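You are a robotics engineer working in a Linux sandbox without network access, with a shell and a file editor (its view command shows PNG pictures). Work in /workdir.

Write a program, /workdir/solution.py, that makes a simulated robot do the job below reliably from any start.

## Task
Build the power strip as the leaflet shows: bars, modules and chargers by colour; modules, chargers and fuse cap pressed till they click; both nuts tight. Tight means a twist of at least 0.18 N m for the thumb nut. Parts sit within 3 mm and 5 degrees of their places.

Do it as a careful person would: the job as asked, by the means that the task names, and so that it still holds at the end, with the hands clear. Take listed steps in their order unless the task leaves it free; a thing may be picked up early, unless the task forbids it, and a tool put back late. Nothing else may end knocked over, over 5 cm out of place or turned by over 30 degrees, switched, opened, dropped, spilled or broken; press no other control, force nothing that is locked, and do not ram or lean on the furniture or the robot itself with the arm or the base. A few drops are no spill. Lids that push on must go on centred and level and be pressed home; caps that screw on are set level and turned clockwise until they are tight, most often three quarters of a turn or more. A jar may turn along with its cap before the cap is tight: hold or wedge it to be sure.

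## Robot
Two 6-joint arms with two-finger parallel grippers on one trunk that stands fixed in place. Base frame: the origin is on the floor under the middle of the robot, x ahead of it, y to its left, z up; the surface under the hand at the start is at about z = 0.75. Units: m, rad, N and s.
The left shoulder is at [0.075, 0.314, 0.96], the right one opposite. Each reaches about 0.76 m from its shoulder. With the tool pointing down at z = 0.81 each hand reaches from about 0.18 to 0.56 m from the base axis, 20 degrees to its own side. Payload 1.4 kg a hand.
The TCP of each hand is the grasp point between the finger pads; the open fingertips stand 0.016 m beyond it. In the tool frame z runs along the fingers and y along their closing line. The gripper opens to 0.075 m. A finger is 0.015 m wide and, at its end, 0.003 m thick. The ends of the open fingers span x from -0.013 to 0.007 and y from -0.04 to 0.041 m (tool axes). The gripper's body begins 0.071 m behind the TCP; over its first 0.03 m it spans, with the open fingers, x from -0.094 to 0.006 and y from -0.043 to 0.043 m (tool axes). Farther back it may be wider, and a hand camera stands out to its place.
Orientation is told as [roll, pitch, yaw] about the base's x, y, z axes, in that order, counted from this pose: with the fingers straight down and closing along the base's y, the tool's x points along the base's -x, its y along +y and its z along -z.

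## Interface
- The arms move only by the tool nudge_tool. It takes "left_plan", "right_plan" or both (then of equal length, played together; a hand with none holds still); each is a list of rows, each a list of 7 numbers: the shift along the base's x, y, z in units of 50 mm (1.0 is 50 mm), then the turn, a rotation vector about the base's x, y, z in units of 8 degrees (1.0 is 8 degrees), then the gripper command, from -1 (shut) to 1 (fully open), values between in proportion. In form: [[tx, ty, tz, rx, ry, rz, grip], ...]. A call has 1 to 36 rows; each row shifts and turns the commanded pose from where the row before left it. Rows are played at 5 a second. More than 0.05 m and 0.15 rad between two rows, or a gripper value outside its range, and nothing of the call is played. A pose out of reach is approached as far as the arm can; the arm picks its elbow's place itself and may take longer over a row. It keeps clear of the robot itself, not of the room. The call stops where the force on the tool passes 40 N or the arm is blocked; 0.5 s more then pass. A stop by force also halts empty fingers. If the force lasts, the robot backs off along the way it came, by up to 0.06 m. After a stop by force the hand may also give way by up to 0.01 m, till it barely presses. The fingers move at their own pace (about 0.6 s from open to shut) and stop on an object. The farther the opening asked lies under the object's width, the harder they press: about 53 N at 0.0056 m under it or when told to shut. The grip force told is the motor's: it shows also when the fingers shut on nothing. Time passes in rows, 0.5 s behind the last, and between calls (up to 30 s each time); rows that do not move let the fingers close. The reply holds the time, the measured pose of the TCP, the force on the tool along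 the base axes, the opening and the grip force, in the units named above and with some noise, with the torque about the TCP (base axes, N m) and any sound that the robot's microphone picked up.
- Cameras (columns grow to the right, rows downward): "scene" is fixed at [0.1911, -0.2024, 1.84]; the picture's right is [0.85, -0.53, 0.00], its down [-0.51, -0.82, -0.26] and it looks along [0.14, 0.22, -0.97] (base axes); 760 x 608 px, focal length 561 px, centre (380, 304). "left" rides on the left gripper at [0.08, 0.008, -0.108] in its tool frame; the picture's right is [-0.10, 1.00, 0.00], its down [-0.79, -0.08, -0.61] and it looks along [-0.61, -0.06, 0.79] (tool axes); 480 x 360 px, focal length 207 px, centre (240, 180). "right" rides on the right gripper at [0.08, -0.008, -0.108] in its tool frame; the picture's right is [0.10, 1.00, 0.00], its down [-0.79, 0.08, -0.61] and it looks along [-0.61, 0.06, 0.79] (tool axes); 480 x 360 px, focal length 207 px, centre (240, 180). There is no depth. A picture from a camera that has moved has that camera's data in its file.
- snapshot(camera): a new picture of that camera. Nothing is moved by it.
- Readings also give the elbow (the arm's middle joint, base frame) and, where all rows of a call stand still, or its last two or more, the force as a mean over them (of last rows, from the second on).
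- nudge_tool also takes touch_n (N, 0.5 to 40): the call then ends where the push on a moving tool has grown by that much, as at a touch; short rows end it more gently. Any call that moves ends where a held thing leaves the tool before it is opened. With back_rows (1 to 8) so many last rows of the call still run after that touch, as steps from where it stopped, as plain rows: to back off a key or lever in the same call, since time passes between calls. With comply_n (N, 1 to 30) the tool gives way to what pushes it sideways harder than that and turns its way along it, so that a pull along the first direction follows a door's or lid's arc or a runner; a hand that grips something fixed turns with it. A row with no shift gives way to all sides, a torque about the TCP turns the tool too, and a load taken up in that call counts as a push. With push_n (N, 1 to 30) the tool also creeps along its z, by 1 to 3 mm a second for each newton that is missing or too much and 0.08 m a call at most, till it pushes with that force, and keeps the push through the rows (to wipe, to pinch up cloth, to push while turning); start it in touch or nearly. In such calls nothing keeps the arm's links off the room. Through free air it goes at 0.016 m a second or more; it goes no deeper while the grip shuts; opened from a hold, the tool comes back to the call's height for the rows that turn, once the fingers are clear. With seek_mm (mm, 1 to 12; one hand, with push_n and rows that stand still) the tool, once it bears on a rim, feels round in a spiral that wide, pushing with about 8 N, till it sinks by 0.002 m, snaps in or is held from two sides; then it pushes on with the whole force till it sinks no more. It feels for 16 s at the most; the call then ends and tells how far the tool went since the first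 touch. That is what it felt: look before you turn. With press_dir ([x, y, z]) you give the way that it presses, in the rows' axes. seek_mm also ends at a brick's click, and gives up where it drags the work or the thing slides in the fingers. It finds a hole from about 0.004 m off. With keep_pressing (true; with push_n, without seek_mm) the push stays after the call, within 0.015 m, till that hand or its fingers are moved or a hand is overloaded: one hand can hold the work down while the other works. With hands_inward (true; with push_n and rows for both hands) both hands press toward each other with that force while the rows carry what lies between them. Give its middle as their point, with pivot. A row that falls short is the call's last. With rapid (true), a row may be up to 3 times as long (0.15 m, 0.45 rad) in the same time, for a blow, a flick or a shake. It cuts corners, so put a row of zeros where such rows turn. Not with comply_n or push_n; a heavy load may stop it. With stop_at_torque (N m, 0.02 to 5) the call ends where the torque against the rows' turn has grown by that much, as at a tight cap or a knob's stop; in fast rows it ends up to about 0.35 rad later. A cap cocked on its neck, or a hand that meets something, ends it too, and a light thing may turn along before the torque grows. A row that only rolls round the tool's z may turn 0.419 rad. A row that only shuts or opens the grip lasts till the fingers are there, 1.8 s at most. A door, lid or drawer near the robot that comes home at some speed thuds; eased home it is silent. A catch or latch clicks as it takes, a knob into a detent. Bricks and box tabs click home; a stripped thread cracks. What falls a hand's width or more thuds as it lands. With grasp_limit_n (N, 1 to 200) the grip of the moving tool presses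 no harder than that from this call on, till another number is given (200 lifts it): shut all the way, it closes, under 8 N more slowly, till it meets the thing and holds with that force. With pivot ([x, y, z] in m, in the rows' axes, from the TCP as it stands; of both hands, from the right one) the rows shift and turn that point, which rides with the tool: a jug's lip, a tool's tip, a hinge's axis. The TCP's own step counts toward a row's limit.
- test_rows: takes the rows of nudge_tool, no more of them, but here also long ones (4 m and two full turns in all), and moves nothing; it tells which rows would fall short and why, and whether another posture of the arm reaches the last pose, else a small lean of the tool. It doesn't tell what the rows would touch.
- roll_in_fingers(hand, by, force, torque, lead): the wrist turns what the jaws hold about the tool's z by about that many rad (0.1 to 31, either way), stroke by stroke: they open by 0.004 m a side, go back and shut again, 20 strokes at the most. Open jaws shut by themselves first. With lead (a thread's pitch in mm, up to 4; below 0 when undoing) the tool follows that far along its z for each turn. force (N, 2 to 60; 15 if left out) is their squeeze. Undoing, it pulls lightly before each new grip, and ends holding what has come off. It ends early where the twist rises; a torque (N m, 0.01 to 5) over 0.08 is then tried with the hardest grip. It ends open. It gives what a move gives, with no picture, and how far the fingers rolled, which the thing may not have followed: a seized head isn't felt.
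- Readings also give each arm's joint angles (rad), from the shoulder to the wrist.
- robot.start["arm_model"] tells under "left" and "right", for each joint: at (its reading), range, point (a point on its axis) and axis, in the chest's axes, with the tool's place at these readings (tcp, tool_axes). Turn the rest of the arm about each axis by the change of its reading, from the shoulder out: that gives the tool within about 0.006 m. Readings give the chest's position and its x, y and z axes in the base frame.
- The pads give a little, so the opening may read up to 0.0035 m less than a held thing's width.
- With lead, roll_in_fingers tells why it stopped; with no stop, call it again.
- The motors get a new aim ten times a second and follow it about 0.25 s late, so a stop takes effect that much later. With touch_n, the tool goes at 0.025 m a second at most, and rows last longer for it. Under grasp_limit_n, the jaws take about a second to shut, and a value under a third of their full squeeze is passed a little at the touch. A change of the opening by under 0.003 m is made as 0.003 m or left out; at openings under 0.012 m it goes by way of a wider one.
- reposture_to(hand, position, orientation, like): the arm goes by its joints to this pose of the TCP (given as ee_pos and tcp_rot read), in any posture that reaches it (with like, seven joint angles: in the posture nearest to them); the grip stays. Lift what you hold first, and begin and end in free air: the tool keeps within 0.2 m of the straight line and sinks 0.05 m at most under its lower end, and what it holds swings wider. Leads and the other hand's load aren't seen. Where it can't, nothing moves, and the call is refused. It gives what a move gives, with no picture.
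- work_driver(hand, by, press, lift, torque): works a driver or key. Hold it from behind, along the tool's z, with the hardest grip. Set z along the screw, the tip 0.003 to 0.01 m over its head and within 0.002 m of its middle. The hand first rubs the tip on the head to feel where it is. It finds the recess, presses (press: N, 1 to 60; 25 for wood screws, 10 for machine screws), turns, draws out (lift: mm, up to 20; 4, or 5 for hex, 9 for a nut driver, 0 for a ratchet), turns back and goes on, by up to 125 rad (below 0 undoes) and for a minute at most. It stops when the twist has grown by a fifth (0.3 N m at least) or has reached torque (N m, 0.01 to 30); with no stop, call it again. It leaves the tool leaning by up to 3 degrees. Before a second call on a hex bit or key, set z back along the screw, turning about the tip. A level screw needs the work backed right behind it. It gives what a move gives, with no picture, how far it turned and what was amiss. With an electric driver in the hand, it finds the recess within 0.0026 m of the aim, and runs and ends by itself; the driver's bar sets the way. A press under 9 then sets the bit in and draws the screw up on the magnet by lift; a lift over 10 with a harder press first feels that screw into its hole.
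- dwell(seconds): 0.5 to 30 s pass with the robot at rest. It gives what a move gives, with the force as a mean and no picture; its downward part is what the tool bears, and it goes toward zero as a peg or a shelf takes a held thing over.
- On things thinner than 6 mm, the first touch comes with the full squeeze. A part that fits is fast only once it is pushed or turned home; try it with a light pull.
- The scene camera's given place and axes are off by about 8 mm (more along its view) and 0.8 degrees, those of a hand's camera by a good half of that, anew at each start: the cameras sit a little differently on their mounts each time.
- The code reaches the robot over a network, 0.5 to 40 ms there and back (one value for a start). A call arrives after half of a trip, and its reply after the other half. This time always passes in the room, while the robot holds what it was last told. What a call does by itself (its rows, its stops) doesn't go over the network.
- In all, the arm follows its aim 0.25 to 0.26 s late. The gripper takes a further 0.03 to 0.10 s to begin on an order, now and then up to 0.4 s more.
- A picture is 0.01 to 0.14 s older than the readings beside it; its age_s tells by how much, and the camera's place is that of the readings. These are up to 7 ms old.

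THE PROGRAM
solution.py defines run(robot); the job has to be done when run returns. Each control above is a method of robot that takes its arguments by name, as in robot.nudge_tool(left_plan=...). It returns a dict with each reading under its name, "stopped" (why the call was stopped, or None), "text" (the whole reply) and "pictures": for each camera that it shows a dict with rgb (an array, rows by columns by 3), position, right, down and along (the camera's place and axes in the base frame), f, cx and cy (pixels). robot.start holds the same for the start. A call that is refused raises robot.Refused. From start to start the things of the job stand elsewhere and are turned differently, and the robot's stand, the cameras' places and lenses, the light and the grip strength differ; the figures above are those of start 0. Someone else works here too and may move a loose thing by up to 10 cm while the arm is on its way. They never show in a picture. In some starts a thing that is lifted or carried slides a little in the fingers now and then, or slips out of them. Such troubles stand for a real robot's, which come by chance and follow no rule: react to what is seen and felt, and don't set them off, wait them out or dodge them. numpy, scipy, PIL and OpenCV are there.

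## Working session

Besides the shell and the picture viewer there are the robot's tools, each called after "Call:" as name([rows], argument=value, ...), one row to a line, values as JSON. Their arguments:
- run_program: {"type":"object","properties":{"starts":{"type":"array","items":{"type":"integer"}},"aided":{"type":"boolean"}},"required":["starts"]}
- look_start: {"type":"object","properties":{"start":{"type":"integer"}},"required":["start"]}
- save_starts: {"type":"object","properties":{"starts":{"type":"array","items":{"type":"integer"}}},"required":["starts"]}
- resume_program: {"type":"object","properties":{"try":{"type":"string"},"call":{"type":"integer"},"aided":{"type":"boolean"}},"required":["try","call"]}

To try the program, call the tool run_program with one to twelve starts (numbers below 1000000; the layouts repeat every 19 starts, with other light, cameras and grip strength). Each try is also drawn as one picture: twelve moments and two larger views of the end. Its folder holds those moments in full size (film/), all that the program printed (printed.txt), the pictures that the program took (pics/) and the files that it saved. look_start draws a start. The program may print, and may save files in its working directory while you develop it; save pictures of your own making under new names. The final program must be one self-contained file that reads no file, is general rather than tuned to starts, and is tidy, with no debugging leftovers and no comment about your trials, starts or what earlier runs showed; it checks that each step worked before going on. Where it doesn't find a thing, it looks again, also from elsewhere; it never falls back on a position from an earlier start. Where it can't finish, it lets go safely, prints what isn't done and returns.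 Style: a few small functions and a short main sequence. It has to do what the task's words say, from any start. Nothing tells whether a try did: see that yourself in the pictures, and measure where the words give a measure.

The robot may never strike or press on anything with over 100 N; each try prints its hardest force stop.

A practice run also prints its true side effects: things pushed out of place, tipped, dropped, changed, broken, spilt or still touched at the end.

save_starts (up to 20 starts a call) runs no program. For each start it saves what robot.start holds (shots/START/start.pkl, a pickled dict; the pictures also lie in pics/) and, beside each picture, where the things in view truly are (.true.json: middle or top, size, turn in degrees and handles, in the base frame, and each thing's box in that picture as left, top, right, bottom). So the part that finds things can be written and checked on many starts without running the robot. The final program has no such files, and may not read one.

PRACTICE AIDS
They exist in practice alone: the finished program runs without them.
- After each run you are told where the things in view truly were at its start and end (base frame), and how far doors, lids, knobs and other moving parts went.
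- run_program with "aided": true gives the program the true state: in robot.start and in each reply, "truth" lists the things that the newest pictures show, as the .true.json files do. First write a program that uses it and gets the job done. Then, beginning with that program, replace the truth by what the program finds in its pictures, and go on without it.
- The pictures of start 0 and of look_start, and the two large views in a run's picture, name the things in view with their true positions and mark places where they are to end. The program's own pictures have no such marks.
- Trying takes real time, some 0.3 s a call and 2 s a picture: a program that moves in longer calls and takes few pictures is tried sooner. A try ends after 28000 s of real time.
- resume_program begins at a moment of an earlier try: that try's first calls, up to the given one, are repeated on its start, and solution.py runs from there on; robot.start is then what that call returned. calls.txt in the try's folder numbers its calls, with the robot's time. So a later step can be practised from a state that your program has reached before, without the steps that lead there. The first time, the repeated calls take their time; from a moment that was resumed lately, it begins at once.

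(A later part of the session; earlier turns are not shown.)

```bash
cd /workdir && cat src/d_view.py src/e_arm.py src/f_world.py
```

```text
# ---------------------------------------------------------------- pictures

OPPONENT = np.array([[0.33, 0.33, 0.33], [0.7, -0.7, 0], [0.4, 0.4, -0.8]], np.float32)


GAIN = 0.5


class View:
    """One picture, in brightness and two colour channels, scaled so that the table is white."""

    def __init__(self, picture, arm=None, postures=None):
        self.arm, self.postures, self.free = arm, postures, None
        self.focal, self.centre = picture["f"], np.array([picture["cx"], picture["cy"]]) - 0.5
        rgb = np.asarray(picture["rgb"], np.float32)
        self.extent = np.array(rgb.shape[1::-1])
        few = rgb[::4, ::4].reshape(-1, 3)
        grey = few[np.ptp(few, axis=1) <= 0.3 * few.max(1) + 5]
        low, high = np.percentile(grey.sum(1), [70, 92])
        self.rgb = rgb / np.maximum(grey[(grey.sum(1) >= low) & (grey.sum(1) <= high)].mean(0), 40)
        self.image = self.rgb @ OPPONENT.T
        self.slopes = {}

    def pixels(self, points):
        return self.centre + self.focal * points[..., :2] / np.maximum(points[..., 2:], 1e-3)

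    def rays(self, pixels):
        return np.c_[(pixels - self.centre) / self.focal, np.ones(len(pixels))]

    def inside(self, pixels, margin=3):
        return ((pixels >= margin) & (pixels <= self.extent - 1 - margin)).all(-1)

    def change(self, pixels, across, blur):
        """Change of colour over an edge at these pixels (samples x places x 2), along each sample's normal."""
        if blur not in self.slopes:
            smooth = cv2.GaussianBlur(self.image, (0, 0), blur)
            self.slopes[blur] = [cv2.Scharr(smooth, -1, k, 1 - k) * np.hypot(blur, 1.1) * 2.5 / 32 for k in (1, 0)]
        pixels = np.ascontiguousarray(pixels, np.float32)
        return sum(cv2.remap(slope, pixels, None, cv2.INTER_LINEAR) * across[:, k, None, None].astype(np.float32)
                   for k, slope in enumerate(self.slopes[blur]))


def first_hit(view, scene, pixels):
    """Depth and colour that the scene, a list of (shape, pose in the camera's frame), shows at the pixels."""
    depth, colour = np.full(len(pixels), 9.0), np.ones((len(pixels), 3))
    for shape, T in scene:
        corners = apply(T, shape.corners)
        box = view.pixels(corners)
        near = np.flatnonzero(((pixels >= box.min(0)) & (pixels <= box.max(0))).all(1))
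        if len(near) and corners[:, 2].max() > 0:
            hit, solid = shape.cast(T, view.rays(pixels[near]))
            closer = hit < depth[near]
            depth[near[closer]], colour[near[closer]] = hit[closer], shape.colours[solid[closer]]
    return depth, colour


def visible_edges(view, shape, T, others=(), most=500):
    """The edge points of a shape at T that nothing hides from the view."""
    points, faces = apply(T, shape.points), shape.faces @ T[:3, :3].T
    facing = np.einsum("nfk,nk->nf", faces, points) < 0
    rim, outward = facing[:, 0] != facing[:, 1], unit(faces.sum(1))
    sharp = (faces[:, 0] * faces[:, 1]).sum(1) < 0.8
    keep = np.flatnonzero((rim | (sharp & facing.all(1))) & (points[:, 2] > 0.02) & view.inside(view.pixels(points)))
    keep = keep[np.argsort(np.random.default_rng(0).random(len(keep)) * points[keep, 2] ** 2)[:3 * most]]
    points, outward, radius = points[keep], outward[keep], shape.radius[keep] * sharp[keep, None]
    side = unit(np.cross(points, shape.tangents[keep] @ T[:3, :3].T))
    side *= np.where((side * outward).sum(1) < 0, -1, 1)[:, None]
    across = unit(side[:, :2])
    probes = view.pixels(points) + np.array([-1.3, -0.25, 0.25, 1.3])[:, None, None] * across
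    depth, colour = first_hit(view, [(shape, T), *others], probes.reshape(-1, 2))
    depth, colour = depth.reshape(4, -1) - points[:, 2], colour.reshape(4, -1, 3)
    slack = 1.5 * points[:, 2] / view.focal
    contrast = (colour[2] + colour[3] - colour[0] - colour[1]) / 2 @ OPPONENT.T
    bend = np.abs(depth[0] - depth[1] - depth[2] + depth[3]) + np.abs(depth[1] - depth[2] - (depth[0] - depth[3]) / 5.2)
    own = (colour[1] == shape.colours[shape.owner[keep]]).all(1)
    good = own & (depth[1:3].min(0) > -slack) & (depth.min(0) > -6 * slack) & ((size(contrast) > 0.05) | (bend > 0.4 * slack))
    contrast[(colour[1:3] == COLOURS["chrome"]).all(2).any(0)] = 0
    contrast[(colour[1:3] == COLOURS["brass"]).all(2).any(0), 0] = 0
    points += radius * (np.where(rim[keep, None], side, outward) - 1.41 * outward)
    good = np.flatnonzero(good)[:most]
    return Edges(view, apply(inv(T), points[good]), across[good], contrast[good], keep[good])


class Edges:
    """Edge points of one thing, their normals in a view, and the change of colour expected over each."""

    def __init__(self, view, points, across, contrast, index=None):
        self.view, self.points, self.across, self.plain, self.index = view, points, across, size(contrast) < 0.16, index
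        self.gain = np.ones(contrast.shape, np.float32)
        self.gain[:, 0] = np.where(size(contrast[:, 1:]) > 0.14, np.minimum(2 * np.abs(contrast[:, 0]), GAIN), 1)
        self.contrast = np.float32(contrast * self.gain)
        self.weight = np.where(self.plain, 0.4, 1.0)

    def strength(self, pixels, blur):
        """How like its expected edge each point's surroundings are at these pixels; 1 is a clear edge."""
        change = self.view.change(pixels, self.across, blur) * self.gain[:, None]
        along = np.einsum("nkc,nc->nk", change, unit(self.contrast))
        astray = np.sqrt(np.maximum(np.einsum("nkc,nkc->nk", change, change) - along ** 2, 0))
        coloured = (along - 0.6 * astray) / (0.03 + 0.25 * size(self.contrast)[:, None])
        return np.where(self.plain[:, None], np.abs(change[..., 0]) / 0.09, np.maximum(coloured, 0))

    def scores(self, poses, blur):
        """Share of the edges that the picture bears out, for each of many poses."""
        points = np.einsum("kij,nj->nki", poses[:, :3, :3], self.points, optimize=True) + poses[:, :3, 3]
        return self.weight @ np.tanh(0.6 * self.strength(self.view.pixels(points), blur)) / max(self.weight.sum(), 1e-9)

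    def offsets(self, T, reach):
        """Pixels from each point to the nearest fitting edge, its weight, and how a step of T changes them."""
        points = apply(T, self.points)
        steps = np.arange(-reach - 0.5, reach + 0.6, 0.5)
        s = self.strength(self.view.pixels(points)[:, None] + steps[:, None] * self.across[:, None], 0.7)
        peak = (s[:, 1:-1] >= s[:, :-2]) & (s[:, 1:-1] > s[:, 2:]) & (s[:, 1:-1] > 0.45)
        merit = peak * np.tanh(0.6 * s[:, 1:-1]) * np.exp(-0.8 * (steps[1:-1] / reach) ** 2)
        row, best = np.arange(len(s)), merit.argmax(1) + 1
        before, top, after = s[row, best - 1], s[row, best], s[row, best + 1]
        offset = steps[best] + 0.25 * np.clip((after - before) / np.maximum(2 * top - before - after, 1e-6), -1, 1)
        pull = np.c_[self.across, -(self.across * points[:, :2]).sum(1) / points[:, 2]] * self.view.focal / points[:, 2:]
        slope = np.c_[pull, np.cross(points - T[:3, 3], pull)]
        return offset, self.weight * (merit.max(1) > 0) * np.minimum(top, 1), slope


def best_guess(view, shape, T, spread, others):
    """The best-fitting of many poses drawn around T with this covariance, narrowed down round by round."""
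    random, root = np.random.default_rng(1), np.linalg.cholesky(spread + 1e-14 * np.eye(6))
    mean, shrunk, best = np.zeros(6), np.eye(6), T
    for _ in range(7):
        edges = visible_edges(view, shape, best, others, 160)
        if len(edges.points) < 10:
            break
        draws = mean + np.vstack([np.zeros(6), random.normal(size=(700, 6))]) @ shrunk.T
        poses = many_moved(T, draws @ root.T)
        scatter = np.median([size(view.pixels(poses[:, :3, :3] @ p + poses[:, :3, 3]).std(0)) for p in edges.points[:9]])
        scores = edges.scores(poses, float(np.clip(np.round(scatter / 3), 1, 4))) - 0.002 * size(draws) ** 2
        order = np.argsort(-scores)[:30]
        mean, best = draws[order[0]], poses[order[0]]
        if scatter < 2.5:
            break
        shrunk = np.linalg.cholesky(np.cov(draws[order].T) + 0.05 * shrunk @ shrunk.T)
    return best


def colour_votes(view, shape, T, others):
    """For pixels that should show a shape: the brightness expected there, and whether the colour is like its own."""
    inner = shape.body.min(0) + np.ptp(shape.body, axis=0) * np.random.default_rng(3).uniform(0.15, 0.85, (200, 3))
    pixels = view.pixels(apply(T, inner))
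    pixels = pixels[view.inside(pixels)].round()
    depth, solid = shape.cast(T, view.rays(pixels))
    shown = (depth < first_hit(view, others, pixels)[0]) & shape.matt[solid]
    seen, wanted = view.image[tuple(pixels[shown].astype(int).T[::-1])], shape.colours[solid[shown]] @ OPPONENT.T
    tint, hue = seen[:, 1:] / (seen[:, :1] + 0.05), wanted[:, 1:] / (wanted[:, :1] + 0.05)
    nearest = hue * np.clip((tint * hue).sum(1) / (size(hue) ** 2 + 1e-6), 0.35, 1.8)[:, None]
    light = seen[:, 0] / wanted[:, 0]
    return np.c_[wanted[:, 0], (size(tint - nearest) < 0.13 + 0.12 * size(nearest)) & (light > 0.25) & (light < 2.2)]


def colour_fit(votes):
    """From 0.3 to 1: how well the worst of a shape's main colours is borne out."""
    groups = [votes[votes[:, 0] == light, 1] for light in np.unique(votes[:, 0])]
    return min([1.0] + [0.3 + 1.2 * group.mean() for group in groups if len(group) > max(15, len(votes) / 4)])


def weigh(lines, weight, slope, offset):
    """Least-squares sums for edge points, where each straight line may show a quarter of a pixel off as a whole."""
    rows, members = np.c_[slope, offset], (np.unique(lines)[:, None] == lines) * weight
    sums = members @ rows
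    total = rows.T @ (rows * weight[:, None]) - sums.T @ (sums / (members.sum(1, keepdims=True) + 16))
    return total[:6, :6], total[:6, 6]


def fit_shape(view, shape, expected, spread, others):
    """Fits a shape to a view. Gives its pose, the share of edges found, and the evidence as (information, pull)."""
    T, prior = best_guess(view, shape, expected, spread, others), np.linalg.inv(spread + 1e-14 * np.eye(6))
    for reaches in ((3, 2.5), (2, 1.5, 1.5)):
        edges = visible_edges(view, shape, T, others)
        if len(edges.points) < 10:
            return T, 0.0, None
        for reach in reaches:
            offset, weight, slope = edges.offsets(T, reach)
            share = edges.weight @ ((weight > 0) & (np.abs(offset) < 0.9)) / edges.weight.sum()
            information, pull = weigh(shape.lines[edges.index], 4 * weight / (1 + (3 * offset / reach) ** 2), slope, offset)
            pull += information @ gap(T, expected)
            T = moved(expected, np.linalg.solve(information + prior, pull))
    return T, share, (information, pull)


# ---------------------------------------------------------------- arms

DOWN = pose(axes=np.diag([-1.0, 1.0, -1.0]))
UPPER_ARM, FOREARM, ELBOW_BEND, WRIST = 0.264, np.hypot(0.245, 0.06), np.arctan2(0.06, 0.245), 0.074
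WRIST_TO_TOOL = np.array([0.044, 0, 0.1663])
JOINT_LOW, JOINT_HIGH = np.array([[-2.0, -1.0, 0.45, -1.535, -1.535, -2.059], [2.0, 2.059, 2.75, 1.535, 1.535, 2.059]])
FRICTION, STIFFNESS = np.array([0.13, 0.35, 0.3, 0.25, 0.25, 0.27]) * DEG, np.array([80, 80, 80, 10, 10, 10])
OPEN = 0.075


def forward(side, q):
    """Tool pose for the joint angles, which all count about the base's positive axes when the tool hangs down."""
    elbow, pitch = q[1] + q[2] - ELBOW_BEND, q[1] + q[2] + q[3] - np.pi
    out = 0.02 + UPPER_ARM * np.sin(q[1]) + FOREARM * np.sin(elbow) - WRIST * np.sin(pitch)
    up = UPPER_ARM * np.cos(q[1]) + FOREARM * np.cos(elbow) - WRIST * np.cos(pitch)
    axes = turn(Z * q[0]) @ turn(Y * pitch) @ turn(X * q[4]) @ turn(Z * q[5]) @ DOWN[:3, :3]
    return pose(axes @ WRIST_TO_TOOL + [0.06 + out * np.cos(q[0]), 0.3 * side + out * np.sin(q[0]), 0.96 + up], axes)


def backward(side, T):
    """Joint angles for one or many tool poses; beyond its reach the arm comes out stretched."""
    wrist = T[..., :3, 3] - T[..., :3, :3] @ WRIST_TO_TOOL - [0.06, 0.3 * side, 0.96]
    heading = np.arctan2(wrist[..., 1], wrist[..., 0])
    cos, sin, axes = np.cos(heading)[..., None], np.sin(heading)[..., None], T[..., :3, :3] @ DOWN[:3, :3]
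    ahead, left = cos * axes[..., 0, :] + sin * axes[..., 1, :], cos * axes[..., 1, :] - sin * axes[..., 0, :]
    pitch = np.arctan2(ahead[..., 2], axes[..., 2, 2])
    out, up = size(wrist[..., :2]) - 0.02 + WRIST * np.sin(pitch), wrist[..., 2] + WRIST * np.cos(pitch)
    bend = np.arccos(np.clip((out ** 2 + up ** 2 - UPPER_ARM ** 2 - FOREARM ** 2) / (2 * UPPER_ARM * FOREARM), -1, 1))
    shoulder = np.arctan2(out, up) - np.arctan2(FOREARM * np.sin(bend), UPPER_ARM + FOREARM * np.cos(bend))
    return np.stack([heading, shoulder, bend + ELBOW_BEND, pitch - shoulder - bend - ELBOW_BEND + np.pi,
                     np.arcsin(np.clip(-left[..., 2], -1, 1)), np.arctan2(left[..., 0], left[..., 1])], -1)


def joint_room(q):
    return np.minimum(q - JOINT_LOW, JOINT_HIGH - q).min(-1)


def hand_pose(place, yaw=0.0, pitch=0.0, roll=0.0):
    """Fingers down, then pitched so that they point away from the camera's side, then turned; in degrees."""
    return pose(place) @ turned(Z, yaw) @ turned(X, roll) @ turned(Y, -pitch) @ DOWN


class Arm:
    """An arm's readings, and its estimated errors: of its base, joint zeros, sag, play and tool, and a passing rest."""
    ERRORS = np.r_[doubt((10, 5, 6), 0.6), np.array([0.6, 0.8, 0.8, 3.5, 1.5, 1.8, 0.5, 0.5, 0.5, 0.05]) * DEG,
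                   doubt((0.7, 0.7, 2), 0.3), doubt(0.9, 0.2)]

    def __init__(self, name, start):
        self.name, self.side = name, 1 if name == "left" else -1
        self.error, self.play, self.q, self.slot = np.zeros(len(self.ERRORS)), 0.0, np.zeros(6), None
        self.read(start)
        picture = start["pictures"][name]
        axes = Rotation.from_matrix(np.c_[picture["right"], picture["down"], picture["along"]]).as_matrix()
        self.mount = inv(self.reading) @ pose(picture["position"], axes)
        self.aim, self.trim, self.opening, self.held = self.reading, np.zeros(6), OPEN, None

    def read(self, reply):
        axes = Rotation.from_euler("xyz", reply[self.name + "_tcp_rot"]).as_matrix()
        self.reading = pose(reply[self.name + "_ee_pos"], axes) @ DOWN
        q = backward(self.side, self.reading)
        self.play, self.q = np.clip(self.play + (q[0] - self.q[0]) / (0.15 * DEG), -1, 1), q
        self.width = reply[self.name + "_gripper_width"]
        self.force = np.array(reply.get(self.name + "_mean force", reply[self.name + "_ft_force"]))

    def bent(self, q, e):
        """How far the joints truly stand from their readings."""
        q1, q2, q3, q4 = np.moveaxis(q[..., 1:5], -1, 0)
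        return e[6:12] + np.stack(np.broadcast_arrays(-(0.12 * DEG + e[15]) * self.play, DEG + e[12] * (np.sin(q1) - 0.7), 0,
                                                      (0.7 * DEG + e[13]) * np.sin(q1 + q2 + q3), -(0.9 * DEG + e[14]) * np.sin(q4), 0), -1)

    def base(self, e):
        foot = pose([0.06, 0.3 * self.side, 0.92])
        return moved(foot, e[:6] - [0, 0, 0, 0, 1.2 * DEG, 0]) @ inv(foot)

    def where(self, q=None, error=None):
        """Where the tool truly is at these joint readings."""
        q, e = self.q if q is None else q, self.error if error is None else error
        return moved(self.base(e) @ forward(self.side, q + self.bent(q, e)) @ moved(np.eye(4), e[16:22]), e[22:])

    def joints_for(self, poses):
        """The joint readings at which the tool truly has this pose, or each of these."""
        e, poses = self.error, np.array(poses)
        poses[..., :3, 3] -= e[22:25]
        poses[..., :3, :3] = turn(-e[25:]) @ poses[..., :3, :3]
        q = backward(self.side, inv(self.base(e)) @ poses @ inv(moved(np.eye(4), e[16:22])))
        return q - self.bent(q - self.bent(q, e), e)

    def reading_for(self, T):
        return forward(self.side, self.joints_for(T))

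    def strain(self, wrench):
        """How far the soft joints must be aimed ahead for the tool to exert this force and torque."""
        return np.array([gap(forward(self.side, self.q + 1e-5 * e), forward(self.side, self.q)) for e in np.eye(6)]) / 1e-5 @ wrench / STIFFNESS

    def slopes(self, count):
        slopes, here = np.zeros((6, count)), self.where()
        nudged = np.array([self.where(error=self.error + 1e-5 * e) for e in np.eye(len(self.error))])
        spins = nudged[:, :3, :3] @ here[:3, :3].T
        slopes[:, self.slot] = np.c_[nudged[:, :3, 3] - here[:3, 3], spins[:, [2, 0, 1], [1, 2, 0]]].T / 1e-5
        return slopes

    def absorb(self, step):
        self.error = self.error + step

    def hand(self):
        """The gripper's shapes in the tool's frame."""
        return [(PALM, np.eye(4))] + [(FINGERS[side], pose(Y * side * self.width / 2)) for side in ENDS]


def finger_edges(view, width, mount):
    counts = (size(np.diff(FINGER_OUTLINE, axis=0)) / MM).astype(int) + 2
    pairs = list(zip(FINGER_OUTLINE, FINGER_OUTLINE[1:], counts))
    points = np.vstack([a + (b - a) * (np.arange(n)[:, None] + 0.5) / n for a, b, n in pairs]) + Y * width / 2
    tangents = np.vstack([np.tile(b - a, (n, 1)) for a, b, n in pairs])
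    points, tangents = np.vstack([points, points * [1, -1, 1]]), np.vstack([-tangents, tangents * [1, -1, 1]])
    across = unit(np.cross(apply(inv(mount), points), tangents @ mount[:3, :3])[:, :2])
    return Edges(view, points, across, np.tile([0.5, 0, 0], (len(points), 1)))


def fit_mount(shots, told):
    """The camera's true place on the hand, from pictures of the fingers at several openings, and how well it fits."""
    spread = doubt(6, 0.5)
    draws = np.random.default_rng(2).normal(size=(4000, 6)) * doubt(6, 0.01)
    poses = np.linalg.inv(many_moved(told, draws))
    mount = inv(poses[np.argmax(sum(finger_edges(view, width, told).scores(poses, 3.0) for view, width in shots))])
    for reach in (6, 5, 4, 3, 2, 2, 1.5, 1.5):
        found = [finger_edges(view, width, mount).offsets(inv(mount), reach) for view, width in shots]
        offset, weight, slope = map(np.concatenate, zip(*found))
        slope = -slope @ both(mount[:3, :3].T) @ carried(mount, np.eye(4))
        weight = 3 * weight / (1 + (3 * offset / reach) ** 2)
        mount = moved(mount, np.linalg.solve(slope.T @ (slope * weight[:, None]) + np.diag(spread ** -2),
                                             slope.T @ (weight * offset) + gap(told, mount) / spread ** 2))
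    return mount, np.mean((weight > 0) & (np.abs(offset) < 0.8))


# ---------------------------------------------------------------- what is known

class Part:
    """A thing, with its pose on its parent: the table (None), the chassis or an arm."""

    def __init__(self, name):
        self.name, self.kind, self.shape = name, name.split()[-1], SHAPES[name]
        self.parent, self.local, self.slot, self.long = None, np.eye(4), None, self.shape.high[0] > 0.06

    measured_in = None

    def where(self):
        return self.parent.where() @ self.local if self.parent else self.local

    def slopes(self, count):
        above = self.parent.where() if self.parent else np.eye(4)
        slopes = carried(above, self.where()) @ self.parent.slopes(count) if self.parent else np.zeros((6, count))
        slopes[:, self.slot] = both(above[:3, :3])
        return slopes

    def absorb(self, step):
        self.local = moved(self.local, step)


class World:
    """A Kalman filter over the errors of both arms and the poses of all parts."""

    def __init__(self, start):
        self.cov, self.parts = np.zeros((0, 0)), []
        self.arms = [self.enrol(Arm(name, start), Arm.ERRORS) for name in ("left", "right")]

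    def enrol(self, item, spread):
        item.slot = len(self.cov) + np.arange(len(spread))
        self.cov = np.pad(self.cov, (0, len(spread)))
        self.cov[item.slot, item.slot] = spread ** 2
        return item

    def add(self, name):
        return self.enrol(Part(name), np.zeros(6))

    def loosen(self, item, spread, keep=1.0):
        """Makes a part's pose, or an arm's passing error, less certain."""
        slot = item.slot[-6:]
        self.cov[slot] *= keep
        self.cov[:, slot] *= keep
        self.cov[slot, slot] += spread ** 2

    def put(self, part, parent, local, spread):
        self.forget(part)
        self.parts.append(part)
        part.parent, part.local = parent, local
        self.loosen(part, spread, keep=0)

    def forget(self, part):
        self.parts = [other for other in self.parts if other is not part]

    def relative(self, part, frame, offset=np.eye(4)):
        """A part's pose seen from a frame (an arm, a part or the table), and its slopes over the filter's state."""
        origin, T, slopes = frame.where() if frame else np.eye(4), part.where(), part.slopes(len(self.cov))
        if frame:
            slopes = slopes - carried(origin, T) @ frame.slopes(len(self.cov))
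        return inv(origin @ offset) @ T, both((origin @ offset)[:3, :3].T) @ slopes

    def attach(self, part, parent, spread):
        change = np.eye(len(self.cov))
        part.local, change[part.slot] = self.relative(part, parent)
        part.parent, part.measured_in, self.cov = parent, None, change @ self.cov @ change.T
        self.loosen(part, spread)

    def correct(self, slopes, information, pull):
        gain = self.cov @ slopes.T @ np.linalg.inv(np.eye(6) + information @ slopes @ self.cov @ slopes.T)
        self.cov = self.cov - gain @ information @ slopes @ self.cov
        self.cov = (self.cov + self.cov.T) / 2
        for item in self.arms + self.parts:
            item.absorb((gain @ pull)[item.slot])

    def expect(self, part, local, spread):
        """Takes in that a part must lie near this pose on its parent."""
        self.correct(np.eye(len(self.cov))[part.slot], np.diag(spread ** -2), gap(local, part.local) / spread ** 2)

    def read(self, reply):
        for arm in self.arms:
            before, force = arm.reading, arm.force
            arm.read(reply)
            way = size(gap(arm.reading, before) * [1, 1, 1, 0.2, 0.2, 0.2]) + abs(arm.force[2] - force[2]) * MM
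            keep = np.exp(-way / 0.08)
            arm.error[-6:] *= keep
            self.loosen(arm, Arm.ERRORS[-6:] * np.sqrt(1 - keep ** 2 + min(way / (5 * MM), 0.3)), keep)

    def saved(self):
        return self.cov.copy(), [arm.error.copy() for arm in self.arms], [(p, p.parent, p.local) for p in self.parts]

    def restore(self, saved):
        self.cov, self.parts = saved[0].copy(), [part for part, _, _ in saved[2]]
        for arm, error in zip(self.arms, saved[1]):
            arm.error = error.copy()
        for part, parent, local in saved[2]:
            part.parent, part.local = parent, local

    def postures(self):
        return [(arm.reading, arm.q, arm.play, arm.width) for arm in self.arms]

    def recall(self, postures):
        """Sets the arms as they stood at another moment, to use a picture from then."""
        for arm, posture in zip(self.arms, postures):
            arm.reading, arm.q, arm.play, arm.width = posture
            arm.error[-6:] = 0
            self.loosen(arm, Arm.ERRORS[-6:], keep=0)

    @contextmanager
    def looking_back(self):
        now = self.postures()
        yield
        self.recall(now)

    def hint(self, arm, part, T, spread):
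        """Takes in that a part shows near T as reckoned by this arm."""
        local, slopes = self.relative(part, arm)
        self.correct(slopes, np.diag(spread ** -2), gap(inv(arm.where()) @ T, local) / spread ** 2)

    def scene(self, camera, without=None):
        """All shapes with their poses in a camera's frame."""
        hands = [(shape, arm.where() @ T) for arm in self.arms for shape, T in arm.hand()]
        return [(shape, inv(camera) @ T) for shape, T in hands + [(p.shape, p.where()) for p in self.parts if p is not without]]

    def see(self, arm, view, part, slips=()):
        """Updates a part from a picture and gives the share of its edges found; None where it is out of sight.

        Slips are further doubts about its pose, taken on only where they fit the picture clearly better."""
        T, slopes = self.relative(part, arm, arm.mount)
        others = self.scene(arm.where() @ arm.mount, part)
        edges = visible_edges(view, part.shape, T, others)
        if len(edges.points) < min(len(part.shape.points) / 30, 60):
            return None
        spread, own = slopes @ self.cov @ slopes.T, slopes[:, part.slot]
        floor = np.diag(doubt(0.12, 0.04) ** 2) + np.outer(*[np.r_[unit(T[:3, 3]), 0, 0, 0] * 0.03 * MM / size(part.shape.high)] * 2)
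        _, share, evidence = fit_shape(view, part.shape, T, spread + floor, others)
        taken = np.zeros(6)
        for slip in slips:
            if share < 0.85:
                _, other, found = fit_shape(view, part.shape, T, spread + floor + own * slip ** 2 @ own.T, others)
                if other > share + 0.08:
                    share, evidence, taken = other, found, slip
        if share >= SEEN and (part.measured_in is not arm or taken.any()):
            part.measured_in = arm if part.parent is arm else part.measured_in
            self.loosen(part, taken)
            soften = np.linalg.inv(np.eye(6) + evidence[0] @ floor)
            self.correct(slopes, soften @ evidence[0], soften @ evidence[1])
        note("see", arm.name, part.name, len(edges.points), round(share, 2), taken.any(), gap(self.relative(part, arm, arm.mount)[0], T))  #D
        return share


SEEN = 0.5
```

```bash
cd /workdir && cat src/g_motion.py src/h_find.py src/i_plan.py
```

```text
# ---------------------------------------------------------------- moving

class Trouble(Exception):
    """A step did not work."""


def lerp(start, end, stride, swing=6 * DEG):
    """Poses along the straight way, without its start."""
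    step = gap(end, start)
    count = int(max(1, np.ceil(size(step[:3]) / stride), np.ceil(size(step[3:]) / swing)))
    return [moved(start, step * (k + 1) / count) for k in range(count)]


class Rig:
    """The robot together with what is known of its surroundings."""

    def __init__(self, robot):
        self.robot, self.world = robot, World(robot.start)
        self.arms, self.heard, self.chassis = self.world.arms, "", self.world.add("chassis")

    def play(self, arm, aims, rest=1, **options):
        """Sends the arm's aim through these poses, then rests for some rows. Gives why it stopped early, if it did."""
        grip = float(np.clip(2 * arm.opening / OPEN - 1, -1, 1))
        steps = [gap(b, a) / doubt(50, 8) for a, b in zip([arm.aim] + aims, aims)] + [np.zeros(6)] * rest
        rows = [[*map(float, step.round(5)), grip] for step in steps]
        for first in range(0, len(rows), 36):
            reply = self.robot.nudge_tool(**{arm.name + "_plan": rows[first:first + 36]}, **options)
            self.world.read(reply)
            self.heard += reply["text"]
            if reply["stopped"]:
                break
        arm.aim, arm.trim = (arm.reading, np.zeros(6)) if reply["stopped"] else (([arm.aim] + aims)[-1], arm.trim)
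        played(arm, rows, options, reply)  #D
        return reply["stopped"]

    def follow(self, arm, joints, rest=1, press=0.0, learn=0.5):
        """Moves through these joint angles, aiming ahead by what friction takes and by a downward push in newtons."""
        aims, way, strain = [arm.aim], 0, arm.strain(np.r_[-press * Z, 0, 0, 0])
        for before, q in zip([arm.q, *joints], joints):
            way = np.clip(way + (q - before) / (0.5 * FRICTION), -1, 1)
            aims += lerp(aims[-1], forward(arm.side, q + arm.trim + way * FRICTION + strain), 0.012 if press else 0.049, 0.149)
        if self.play(arm, aims[1:], rest):
            raise Trouble("the arm was stopped")
        missed = moved(arm.reading, learn * gap(forward(arm.side, joints[-1]), arm.reading))
        arm.trim = np.clip(arm.trim + backward(arm.side, missed) - arm.q, -4 * DEG, 4 * DEG)

    def line(self, arm, T, stride=0.012, **options):
        self.follow(arm, arm.joints_for(lerp(arm.where(), T, stride)), **options)

    def reach(self, arm, T, tolerance=0.8 * MM):
        """Moves straight to a pose, and corrects what is left."""
        for _ in range(4):
            if size(gap(T, arm.where()) * [1, 1, 0.5, 0.05, 0.05, 0.05]) > tolerance:
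                self.line(arm, T)
                note("  miss", gap(arm.where(), T))  #D

    def swing(self, arm, T, rest=1):
        """Moves by the joints."""
        goal = arm.joints_for(T)
        count = int(np.abs((goal - arm.q) * [2, 2, 2, 1.3, 1.3, 1]).max() / 0.12) + 1
        self.follow(arm, np.linspace(arm.q, goal, count + 1)[1:], rest)

    def grip(self, arm, opening, squeeze=200):
        arm.opening = opening
        self.play(arm, [], 2, grasp_limit_n=squeeze)

    def view(self, arm):
        picture = self.robot.snapshot(camera=arm.name)["pictures"][arm.name]
        shot(self, arm, picture)  #D
        return View(picture, arm, self.world.postures())


# ---------------------------------------------------------------- finding things

CELL, BLANK = 2.5 * MM, 0.9
GRID = np.stack(np.meshgrid(0.08 + np.arange(360) * CELL, np.arange(600) * CELL - 0.73, indexing="ij"), -1)


def camera_of(world, view):
    world.recall(view.postures)
    return view.arm.where() @ view.arm.mount


def uncovered(view, scene, margin):
    """A mask of the pixels that lie clear of the scene's shapes."""
    mask = np.ones(view.extent[::-1], np.uint8)
    for shape, T in scene:
        points = apply(T, shape.points)
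        pixels = np.int32(view.pixels(points).round())
        for index in np.unique(shape.owner[points[:, 2] > 0.02]):
            cv2.fillConvexPoly(mask, cv2.convexHull(pixels[(shape.owner == index) & (points[:, 2] > 0.02)]), 0)
    return cv2.erode(mask, np.ones((2 * margin + 1,) * 2))


def clarity(world, view, points):
    """Pixels of a grid of points in a view, and how well it shows them."""
    camera = camera_of(world, view)
    if view.free is None:
        free = uncovered(view, [(shape, inv(view.arm.mount) @ T) for shape, T in view.arm.hand()], 8)
        free[int(0.8 * len(free)):] = 0
        view.free = np.minimum(cv2.distanceTransform(np.pad(free, 1), cv2.DIST_L2, 3)[1:-1, 1:-1] / 20, 1) ** 2
    local = apply(np.float32(inv(camera)), np.float32(points))
    pixels = np.float32(view.pixels(local))
    shown = cv2.remap(view.free, pixels, None, cv2.INTER_LINEAR) * (local[..., 2] > 0.03)
    return pixels, np.float32(shown * np.maximum((camera[2, 3] - points[..., 2]) * 0.25 / (local ** 2).sum(-1), 0) ** 3)


def features(image):
    """Brightness, tint and the strength of sharp edges."""
    slope = np.hypot(*[cv2.Sobel(image[..., 0], -1, k, 1 - k) for k in (0, 1)]) / 4
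    return np.dstack([0.6 * (image[..., 0] - BLANK), image[..., 1:] / (image[..., :1] + 0.15), 0.25 * np.tanh(np.maximum(slope - 0.015, 0) * 14)])


def overview(world, views, height, masks=None):
    """The views' features laid onto a level plane; nil where none shows it, and where the masks cover it."""
    points = np.dstack([GRID, np.full(GRID.shape[:2], height)])
    total, weights = 0, 1e-3
    for view in views:
        pixels, weight = clarity(world, view, points)
        open_weight = weight * (cv2.remap(masks[view], pixels, None, cv2.INTER_NEAREST) if masks else 1)
        total = total + features(cv2.remap(view.image, pixels, None, cv2.INTER_LINEAR)) * open_weight[..., None]
        weights = weights + (0.9 * open_weight + 0.1 * weight)[..., None]
    return total / weights


def stamp(shape, rest, height):
    """How a resting shape shows in an overview, with a rim of table, and a weight for each cell as last channel."""
    reach = int(size(apply(rest, shape.corners)[:, :2]).max() / CELL) + 8
    cells = np.stack(np.meshgrid(*[np.arange(-reach, reach + 0.1, 0.5) * CELL] * 2, indexing="ij"), -1)
    layers = []
    for slope in disc(0.9, 6):
        eye = pose([*slope, height + 1]) @ DOWN
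        rays = apply(inv(eye), np.c_[cells.reshape(-1, 2), np.full(cells[..., 0].size, height)])
        depth, solid = [a.reshape(cells.shape[:2]) for a in shape.cast(inv(eye) @ rest, rays)]
        level = np.minimum(*[np.abs(depth - np.roll(depth, step, (0, 1))) for step in ENDS]) < 0.1 * MM
        colours = np.where(depth[..., None] < 9, shape.colours[solid] * (0.65 + 0.35 * level[..., None]), BLANK)
        layer = cv2.GaussianBlur(np.float32(np.dstack([colours @ OPPONENT.T, depth < 9])), (0, 0), 0.8)[::2, ::2]
        layers.append(np.dstack([features(layer[..., :3]), layer[..., 3]]))
    image = np.mean(layers, 0)
    image[..., -1] += cv2.dilate(np.float32(image[..., -1] > 0.4), np.ones((9, 9))) * 0.4
    return image


def likely_poses(world, views, shape, rest, region=True, masks=None):
    """The poses at which the views look most like the resting shape, each after its score."""
    levels = apply(rest, shape.body)[:, 2]
    height = levels.max() - (0.5 if np.ptp(shape.body, axis=0)[1] < 5 * MM else 0.1) * np.ptp(levels)
    image, pattern = overview(world, views, height, masks), stamp(shape, rest, height)
    if np.ptp(shape.colours[0]) > 0.2:
        image[..., ::3] *= 0.25
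        pattern[..., ::3] *= 0.25
    middle = len(pattern) // 2
    symmetric = (np.abs(pattern - pattern[::-1, ::-1]).sum((0, 1)) < 0.2 * np.abs(pattern).sum((0, 1)) + 1).all()
    best, best_yaw = np.zeros((2, *image.shape[:2]), np.float32)
    spectra = fft.rfft2(np.roll([*cv2.split(image), (image ** 2).sum(2)], middle, (1, 2)))
    for yaw in np.arange(0, 180 if symmetric else 360, np.clip(300 / middle - 2.5, 2, 15)):
        spin = cv2.getRotationMatrix2D((middle, middle), yaw, 1)
        *wanted, weight = [cv2.warpAffine(channel, spin, channel.shape) for channel in cv2.split(pattern)]
        weight /= weight.sum()
        tint = (wanted * weight).sum((1, 2), keepdims=True)
        means = fft.irfft2(spectra * fft.rfft2(weight, best.shape).conj())
        match = fft.irfft2((spectra[:-1] * fft.rfft2((wanted - tint) * weight, best.shape).conj()).sum(0))
        scatter = means[-1] - (means[:-1] ** 2).sum(0) + (weight * (wanted - tint) ** 2).sum()
        score = 2 * match / (scatter + ((means[:-1] - tint) ** 2).sum(0)) * region
        best_yaw[score > best], best = yaw, np.maximum(best, score)
    peaks = np.argwhere((best > 0) & (best == cv2.dilate(best, np.ones((9, 9)))))
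    peaks = peaks[np.argsort(-best[tuple(peaks.T)])[:20]]
    return [(best[i, j], pose([*GRID[i, j], 0]) @ turned(Z, best_yaw[i, j]) @ rest) for i, j in peaks]


def lying(shape, axes=np.eye(4), height=0.0):
    """The pose of a shape so turned that rests this many millimetres over the table."""
    return pose(Z * (TABLE + height * MM - apply(axes, shape.corners)[:, 2].min())) @ axes


def lying_doubt(part, mm, degrees):
    return doubt((mm, mm, 0.8), (1.5, 0.4, degrees / 4) if part.long else (1.5, 1.5, degrees))


def usual_rests(part):
    upright = np.eye(4)
    ways = {"deck": [(upright, 12)], "plate": [(upright, 12)], "fuse": [(upright, 3)],
            "bar": [(upright, 1.5), (turned(X, 90), 0)], "charger": [(upright, 2), (turned(Y, 90), 0)]}
    return [lying(part.shape, *way) for way in ways.get(part.kind, [(upright, 0)])]


def best_views(world, views, part):
    corners = apply(part.where(), part.shape.corners)
    return sorted(views, key=lambda view: -(clarity(world, view, corners[None])[1] ** 0.2).mean())


def agreement(world, views, part, count):
    """Fits a part to the views that show it best, and tells how well its edges and colours are borne out."""
    views, shares, votes = best_views(world, views, part)[:count + 2], [], [np.zeros((0, 2))]
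    for view in views:
        world.recall(view.postures)
        share = world.see(view.arm, view, part)
        shares += [] if share is None else [share]
        if len(shares) == count or (len(shares) >= 2 and max(shares) < 0.35):
            break
    for view in views if sum(shares) > SEEN else []:
        camera = camera_of(world, view)
        votes.append(colour_votes(view, part.shape, inv(camera) @ part.where(), world.scene(camera, part)))
    return sum(shares) / max(len(shares), min(2, len(views))) * colour_fit(np.vstack(votes))


def overlaps(world, part, T):
    middle, margin = apply(T, part.shape.body.mean(0)), np.ptp(part.shape.body, axis=0).min() / 3
    inner = [(apply(inv(other.where()), middle), other.shape.body) for other in world.parts if other is not part]
    return any(((point > body.min(0) - margin) & (point < body.max(0) + margin)).all() for point, body in inner)


def settle_on(world, views, part, guesses, spread):
    """Puts a part where the best of the guesses leads; it counts as not found if none fits the views."""
    world.forget(part)
    before = best = world.saved()
    record = SEEN
    for T in guesses:
        world.restore(before)
        world.put(part, None, T, spread)
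        share = agreement(world, views, part, 4)
        note("guess", part.name, T[:3, 3] * 1e3, share)  #D
        if share > record:
            record, best = share, world.saved()
    world.restore(best)
    return part in world.parts


def unknown(world, views, margin=1):
    return {view: uncovered(view, world.scene(camera_of(world, view)), margin) for view in views}


def discover(world, views, part, rests, region):
    world.forget(part)
    masks = unknown(world, views)
    guesses = []
    for rest in rests:
        found = [guess for guess in likely_poses(world, views, part.shape, rest, region, masks) if not overlaps(world, part, guess[1])]
        guesses += [T for score, T in found[:5] if score > found[0][0] - 0.15]
        note("discover", part.name, [round(float(g[0]), 2) for g in found[:5]])  #D
    return settle_on(world, views, part, [other for T in guesses for other in lookalikes(part, T)], lying_doubt(part, 6, 10))


def lookalikes(part, T):
    """A pose, and those that are easily mistaken for it."""
    if part.kind == "bar":
        return [pose([*T[:2, 3], 0]) @ turned(Z, heading(T[:3, 0])) @ rest for rest in usual_rests(part)]
    yaws = (0, 90) if part.kind == "module" else (0, 180) if part.kind == "charger" and T[2, 2] < 0.5 else (0,)
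    middle = pose(apply(T, part.shape.body.mean(0)))
    return [middle @ turned(Z, yaw) @ inv(middle) @ T for yaw in yaws]


def find_leaflet(world, views, leaflet):
    """Adds the leaflet, which stands behind the work, as an obstacle."""
    foot, behind = SHAPES["leaflet foot"], GRID[..., 0] - max(part.where()[0, 3] for part in world.parts if part.long)
    for score, T in likely_poses(world, views, foot, lying(foot), (behind > 0.03) & (behind < 0.22), unknown(world, views, 4))[:1]:
        note("discover", "leaflet", [round(float(score), 2)])  #D
        world.put(leaflet, None, T @ turned(Z, 0 if T[0, 0] > 0 else 180) @ shifted(-4), doubt(1, 1))


def beside(chassis):
    """The cells where parts may lie: not far in front of the chassis, where the table ends."""
    return GRID[..., 0] > chassis.where()[0, 3] - 0.21


# ---------------------------------------------------------------- planning

def box_points(low, high, spacing):
    points = np.stack(np.meshgrid(*[np.linspace(a, b, int((b - a) / spacing) + 2) for a, b in zip(low, high)]), -1)
    return points[((points == low) | (points == high)).any(-1)] * MM


def finger_points():
    rows = [[z] + [np.interp(z, FINGER_LEVELS[:, 0], column) for column in FINGER_LEVELS.T[1:]] for z in np.arange(16, -66, -4.5)]
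    return np.array([(x, side * y, z) for z, far, close, *faces in rows for y in faces for side in ENDS
                     for x in np.linspace(far, close, int((close - far) / 6) + 2)]) * MM


FINGER_POINTS = finger_points()
BULK_POINTS = np.vstack([box_points((-94, -52, -101), (6, 52, -69), 13), box_points((-80, -36, -210), (-8, 36, -101), 25),
                         apply(shifted(80, 0, -108) @ turned(Y, -37.6), box_points((-22, -31, -30), (22, 31, 2), 13))])


def fingers_at(opening):
    return FINGER_POINTS + np.sign(FINGER_POINTS) * Y * opening / 2


class Relief:
    """The heights of all known things over the table, in cells of a millimetre."""

    def __init__(self, world, without=()):
        heights = np.full((900, 1500), TABLE, np.float32)
        solids = [apply(part.where(), solid) for part in world.parts if part not in without for solid in part.shape.solids]
        for solid in sorted(solids, key=lambda solid: solid[:, 2].max()):
            cv2.fillConvexPoly(heights, cv2.convexHull(self.cells(solid)[:, ::-1].copy()), solid[:, 2].max())
        self.heights = {0: heights}

    def cells(self, points):
        return np.clip((points[..., :2] - GRID[0, 0]) / MM + 0.5, 0, [899, 1499]).astype(np.int32)

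    def room(self, poses, points, margin):
        """How high the points stay, at each pose, over whatever lies within the margin (mm) of them."""
        if margin not in self.heights:
            self.heights[margin] = cv2.dilate(self.heights[0], cv2.getStructuringElement(cv2.MORPH_ELLIPSE, (2 * margin + 1,) * 2))
        places = points @ poses[:, :3, :3].transpose(0, 2, 1) + poses[:, None, :3, 3]
        cells = self.cells(places)
        return (places[..., 2] - self.heights[margin][cells[..., 0], cells[..., 1]]).min(1)


# How each kind is gripped: the closing line as a turn of the part's y, the width, the middle of the pads and a cost.
HOLDS = {
    "bar": [(np.eye(4), 3, (0, 0, z), cost) for z, cost in ((3, 0), (7, 1))],
    "deck": [(np.eye(4), 56, (0, 0, z), cost) for z, cost in ((2, 0), (5, 1))] + [(turned(Z, 90), 5, (0, 0, z), z - 8) for z in (13, 14, 15, 16)],
    "plate": [(np.eye(4), 58, (0, 0, z), cost) for z, cost in ((2, 0), (5, 1))],
    "module": [(turned(Z, yaw), 40, (0, 0, z), cost) for yaw in (0, 90) for z, cost in ((19, 0), (24, 1))],
    "block": [(turned(Z, yaw), width, (0, 0, z), cost) for yaw, width in ((0, 56), (90, 34)) for z, cost in ((12, 0), (15, 0.5))],
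    "nut": [(turned(Z, yaw + 22.5), 26.4, (0, 0, z), cost) for yaw in range(0, 180, 45) for z, cost in ((11, 0), (13.5, 0.5))],
    "fuse": [(turned(Z, yaw), 6.3, (0, 0, 29), 0) for yaw in range(0, 180, 30)],
    "cap": [(turned(Z, yaw), 21, (0, 0, 16), 0) for yaw in range(0, 180, 30)],
    "charger": [(turned(Z, yaw), width, (x, 0, z), cost + abs(x) / 5) for yaw, width in ((0, 33), (90, 22))
                for z, cost in ((28, 0), (35, 0.5)) for x in ((0,) if yaw else (-3.5, 0, 3.5))]}
PAD = shifted(0, 0, 8)


class Grasps:
    """All ways to hold a part: the tool's pose in its frame, the width between the fingers, and a cost."""

    def __init__(self, part):
        rolls = {"bar": range(-32, 33, 4), "deck": (-8, -4, 0, 4, 8)}.get(part.kind, (0,))
        pitches = range(-35, 36, 7) if part.long else range(-175, 181, 5) if part.kind == "charger" else range(-40, 46, 5)
        rows = [(shifted(*middle) @ line @ turned(Z, flip) @ turned(X, roll) @ turned(Y, -pitch) @ DOWN @ inv(PAD), width * MM, cost + abs(roll) / 2)
                for line, width, middle, cost in HOLDS[part.kind] for flip in (0, 180) for pitch in pitches for roll in rolls]
        self.poses, self.widths, self.costs = map(np.array, zip(*rows))


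def raised(poses, height):
    poses = np.array(poses)
    poses[..., 2, 3] += height
    return poses


def reach_costs(arm, hands):
    """The cost of working at each of these tool poses; infinite beyond the arm's reach."""
    q, above = arm.joints_for(hands), arm.joints_for(raised(hands, 0.05))
    room = np.minimum(joint_room(q), joint_room(above))
    lean = np.arccos(np.clip(-hands[..., 2, 2], -1, 1))
    cost = (lean / (30 * DEG)) ** 2 + 2 * np.maximum(1 - room / (20 * DEG), 0) ** 2 + 0.1 * q[..., 5] ** 2
    return np.where((room > 2 * DEG) & (lean < 62 * DEG) & (q[..., 0] * arm.side > -1.15) & (q[..., 1] > 0), cost, np.inf)


def crowd_costs(relief, hands, widths):
    """The cost of the open hand's nearness to other things; infinite where it would touch them."""
    costs = np.where(relief.room(hands, BULK_POINTS, 7) > 4 * MM, 0, np.inf)
    for width in np.unique(widths):
        chosen = np.flatnonzero((widths == width) & (costs == 0))
        costs[chosen] = np.select([relief.room(hands[chosen], fingers_at(width + gape), margin) > 0.7 * MM for gape, margin in GAPES],
                                  [0, 0.5, 2], np.inf)
    return costs


GAPES = ((14 * MM, 4), (9 * MM, 2), (5 * MM, 1))


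def cheapest_way(world, part, grasps, goals, stops):
    """The cheapest chain of carries from where a part lies to a goal, by way of the stops.

    Gives its cost and its first carry: the arm, the grasp's number and where that carry ends."""
    places, relief = np.array([part.where(), *goals, *stops]), Relief(world, [part])
    hands = places[:, None] @ grasps.poses
    costs = np.stack([reach_costs(arm, hands) for arm in world.arms], 1) + grasps.costs / 2
    checked = set()
    while True:
        reached, carries = np.r_[0, np.full(len(places) - 1, np.inf)], {0: []}
        for _ in range(3):
            taken = reached[:, None, None] + costs
            total = (taken.min(0) + costs).reshape(len(places), -1) + 3
            for end in np.flatnonzero(total.min(1) < reached):
                arm, grasp = divmod(total[end].argmin(), len(grasps.poses))
                start = taken[:, arm, grasp].argmin()
                reached[end], carries[end] = total[end].min(), carries[start] + [(arm, grasp, end)]
        goal = 1 + reached[1:1 + len(goals)].argmin()
        if goal not in carries:
            return np.inf, None
        fresh = {0, *[end for _, _, end in carries[goal]]} - checked
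        if not fresh:
            arm, grasp, end = carries[goal][0]
            note("way", part.name, reached[goal], [(int(a), int(g), int(e)) for a, g, e in carries[goal]], len(goals), len(checked))  #D
            return reached[goal], (world.arms[arm], grasp, end - 1)
        for index in fresh:
            open_ = np.flatnonzero(np.isfinite(costs[index]).any(0))
            costs[index][:, open_] += crowd_costs(relief, hands[index, open_], grasps.widths[open_])
        checked |= fresh


def route(world, arm, T):
    """Readings along the lowest way to a tool pose that passes clear over everything."""
    relief, goal = Relief(world, [arm.held]), arm.joints_for(T)
    load = [apply(arm.held.local, arm.held.shape.points[::5])] if arm.held else []
    points = np.vstack([fingers_at(max(arm.width, arm.opening))[::3], BULK_POINTS, *load])
    count = int(np.abs((goal - arm.q) * [2, 2, 2, 1.3, 1.3, 1]).max() / (0.08 if arm.held else 0.12)) + 1
    level = np.array([arm.where(q) for q in np.linspace(arm.q, goal, count + 1)])
    needed = np.maximum(0.018 - relief.room(level, points, 18), 0)
    lifts = np.minimum(np.maximum.accumulate(needed), np.maximum.accumulate(needed[::-1])[::-1])
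    joints = np.clip(arm.joints_for(raised(level, lifts)), JOINT_LOW + 0.02, JOINT_HIGH - 0.02)
    note("route", arm.name, count, lifts.max(), relief.room(np.array([arm.where(q) for q in joints]), points, 4).min())  #D
    return [*joints[int(lifts[0] < MM):count + int(lifts[-1] > MM)], goal]
```

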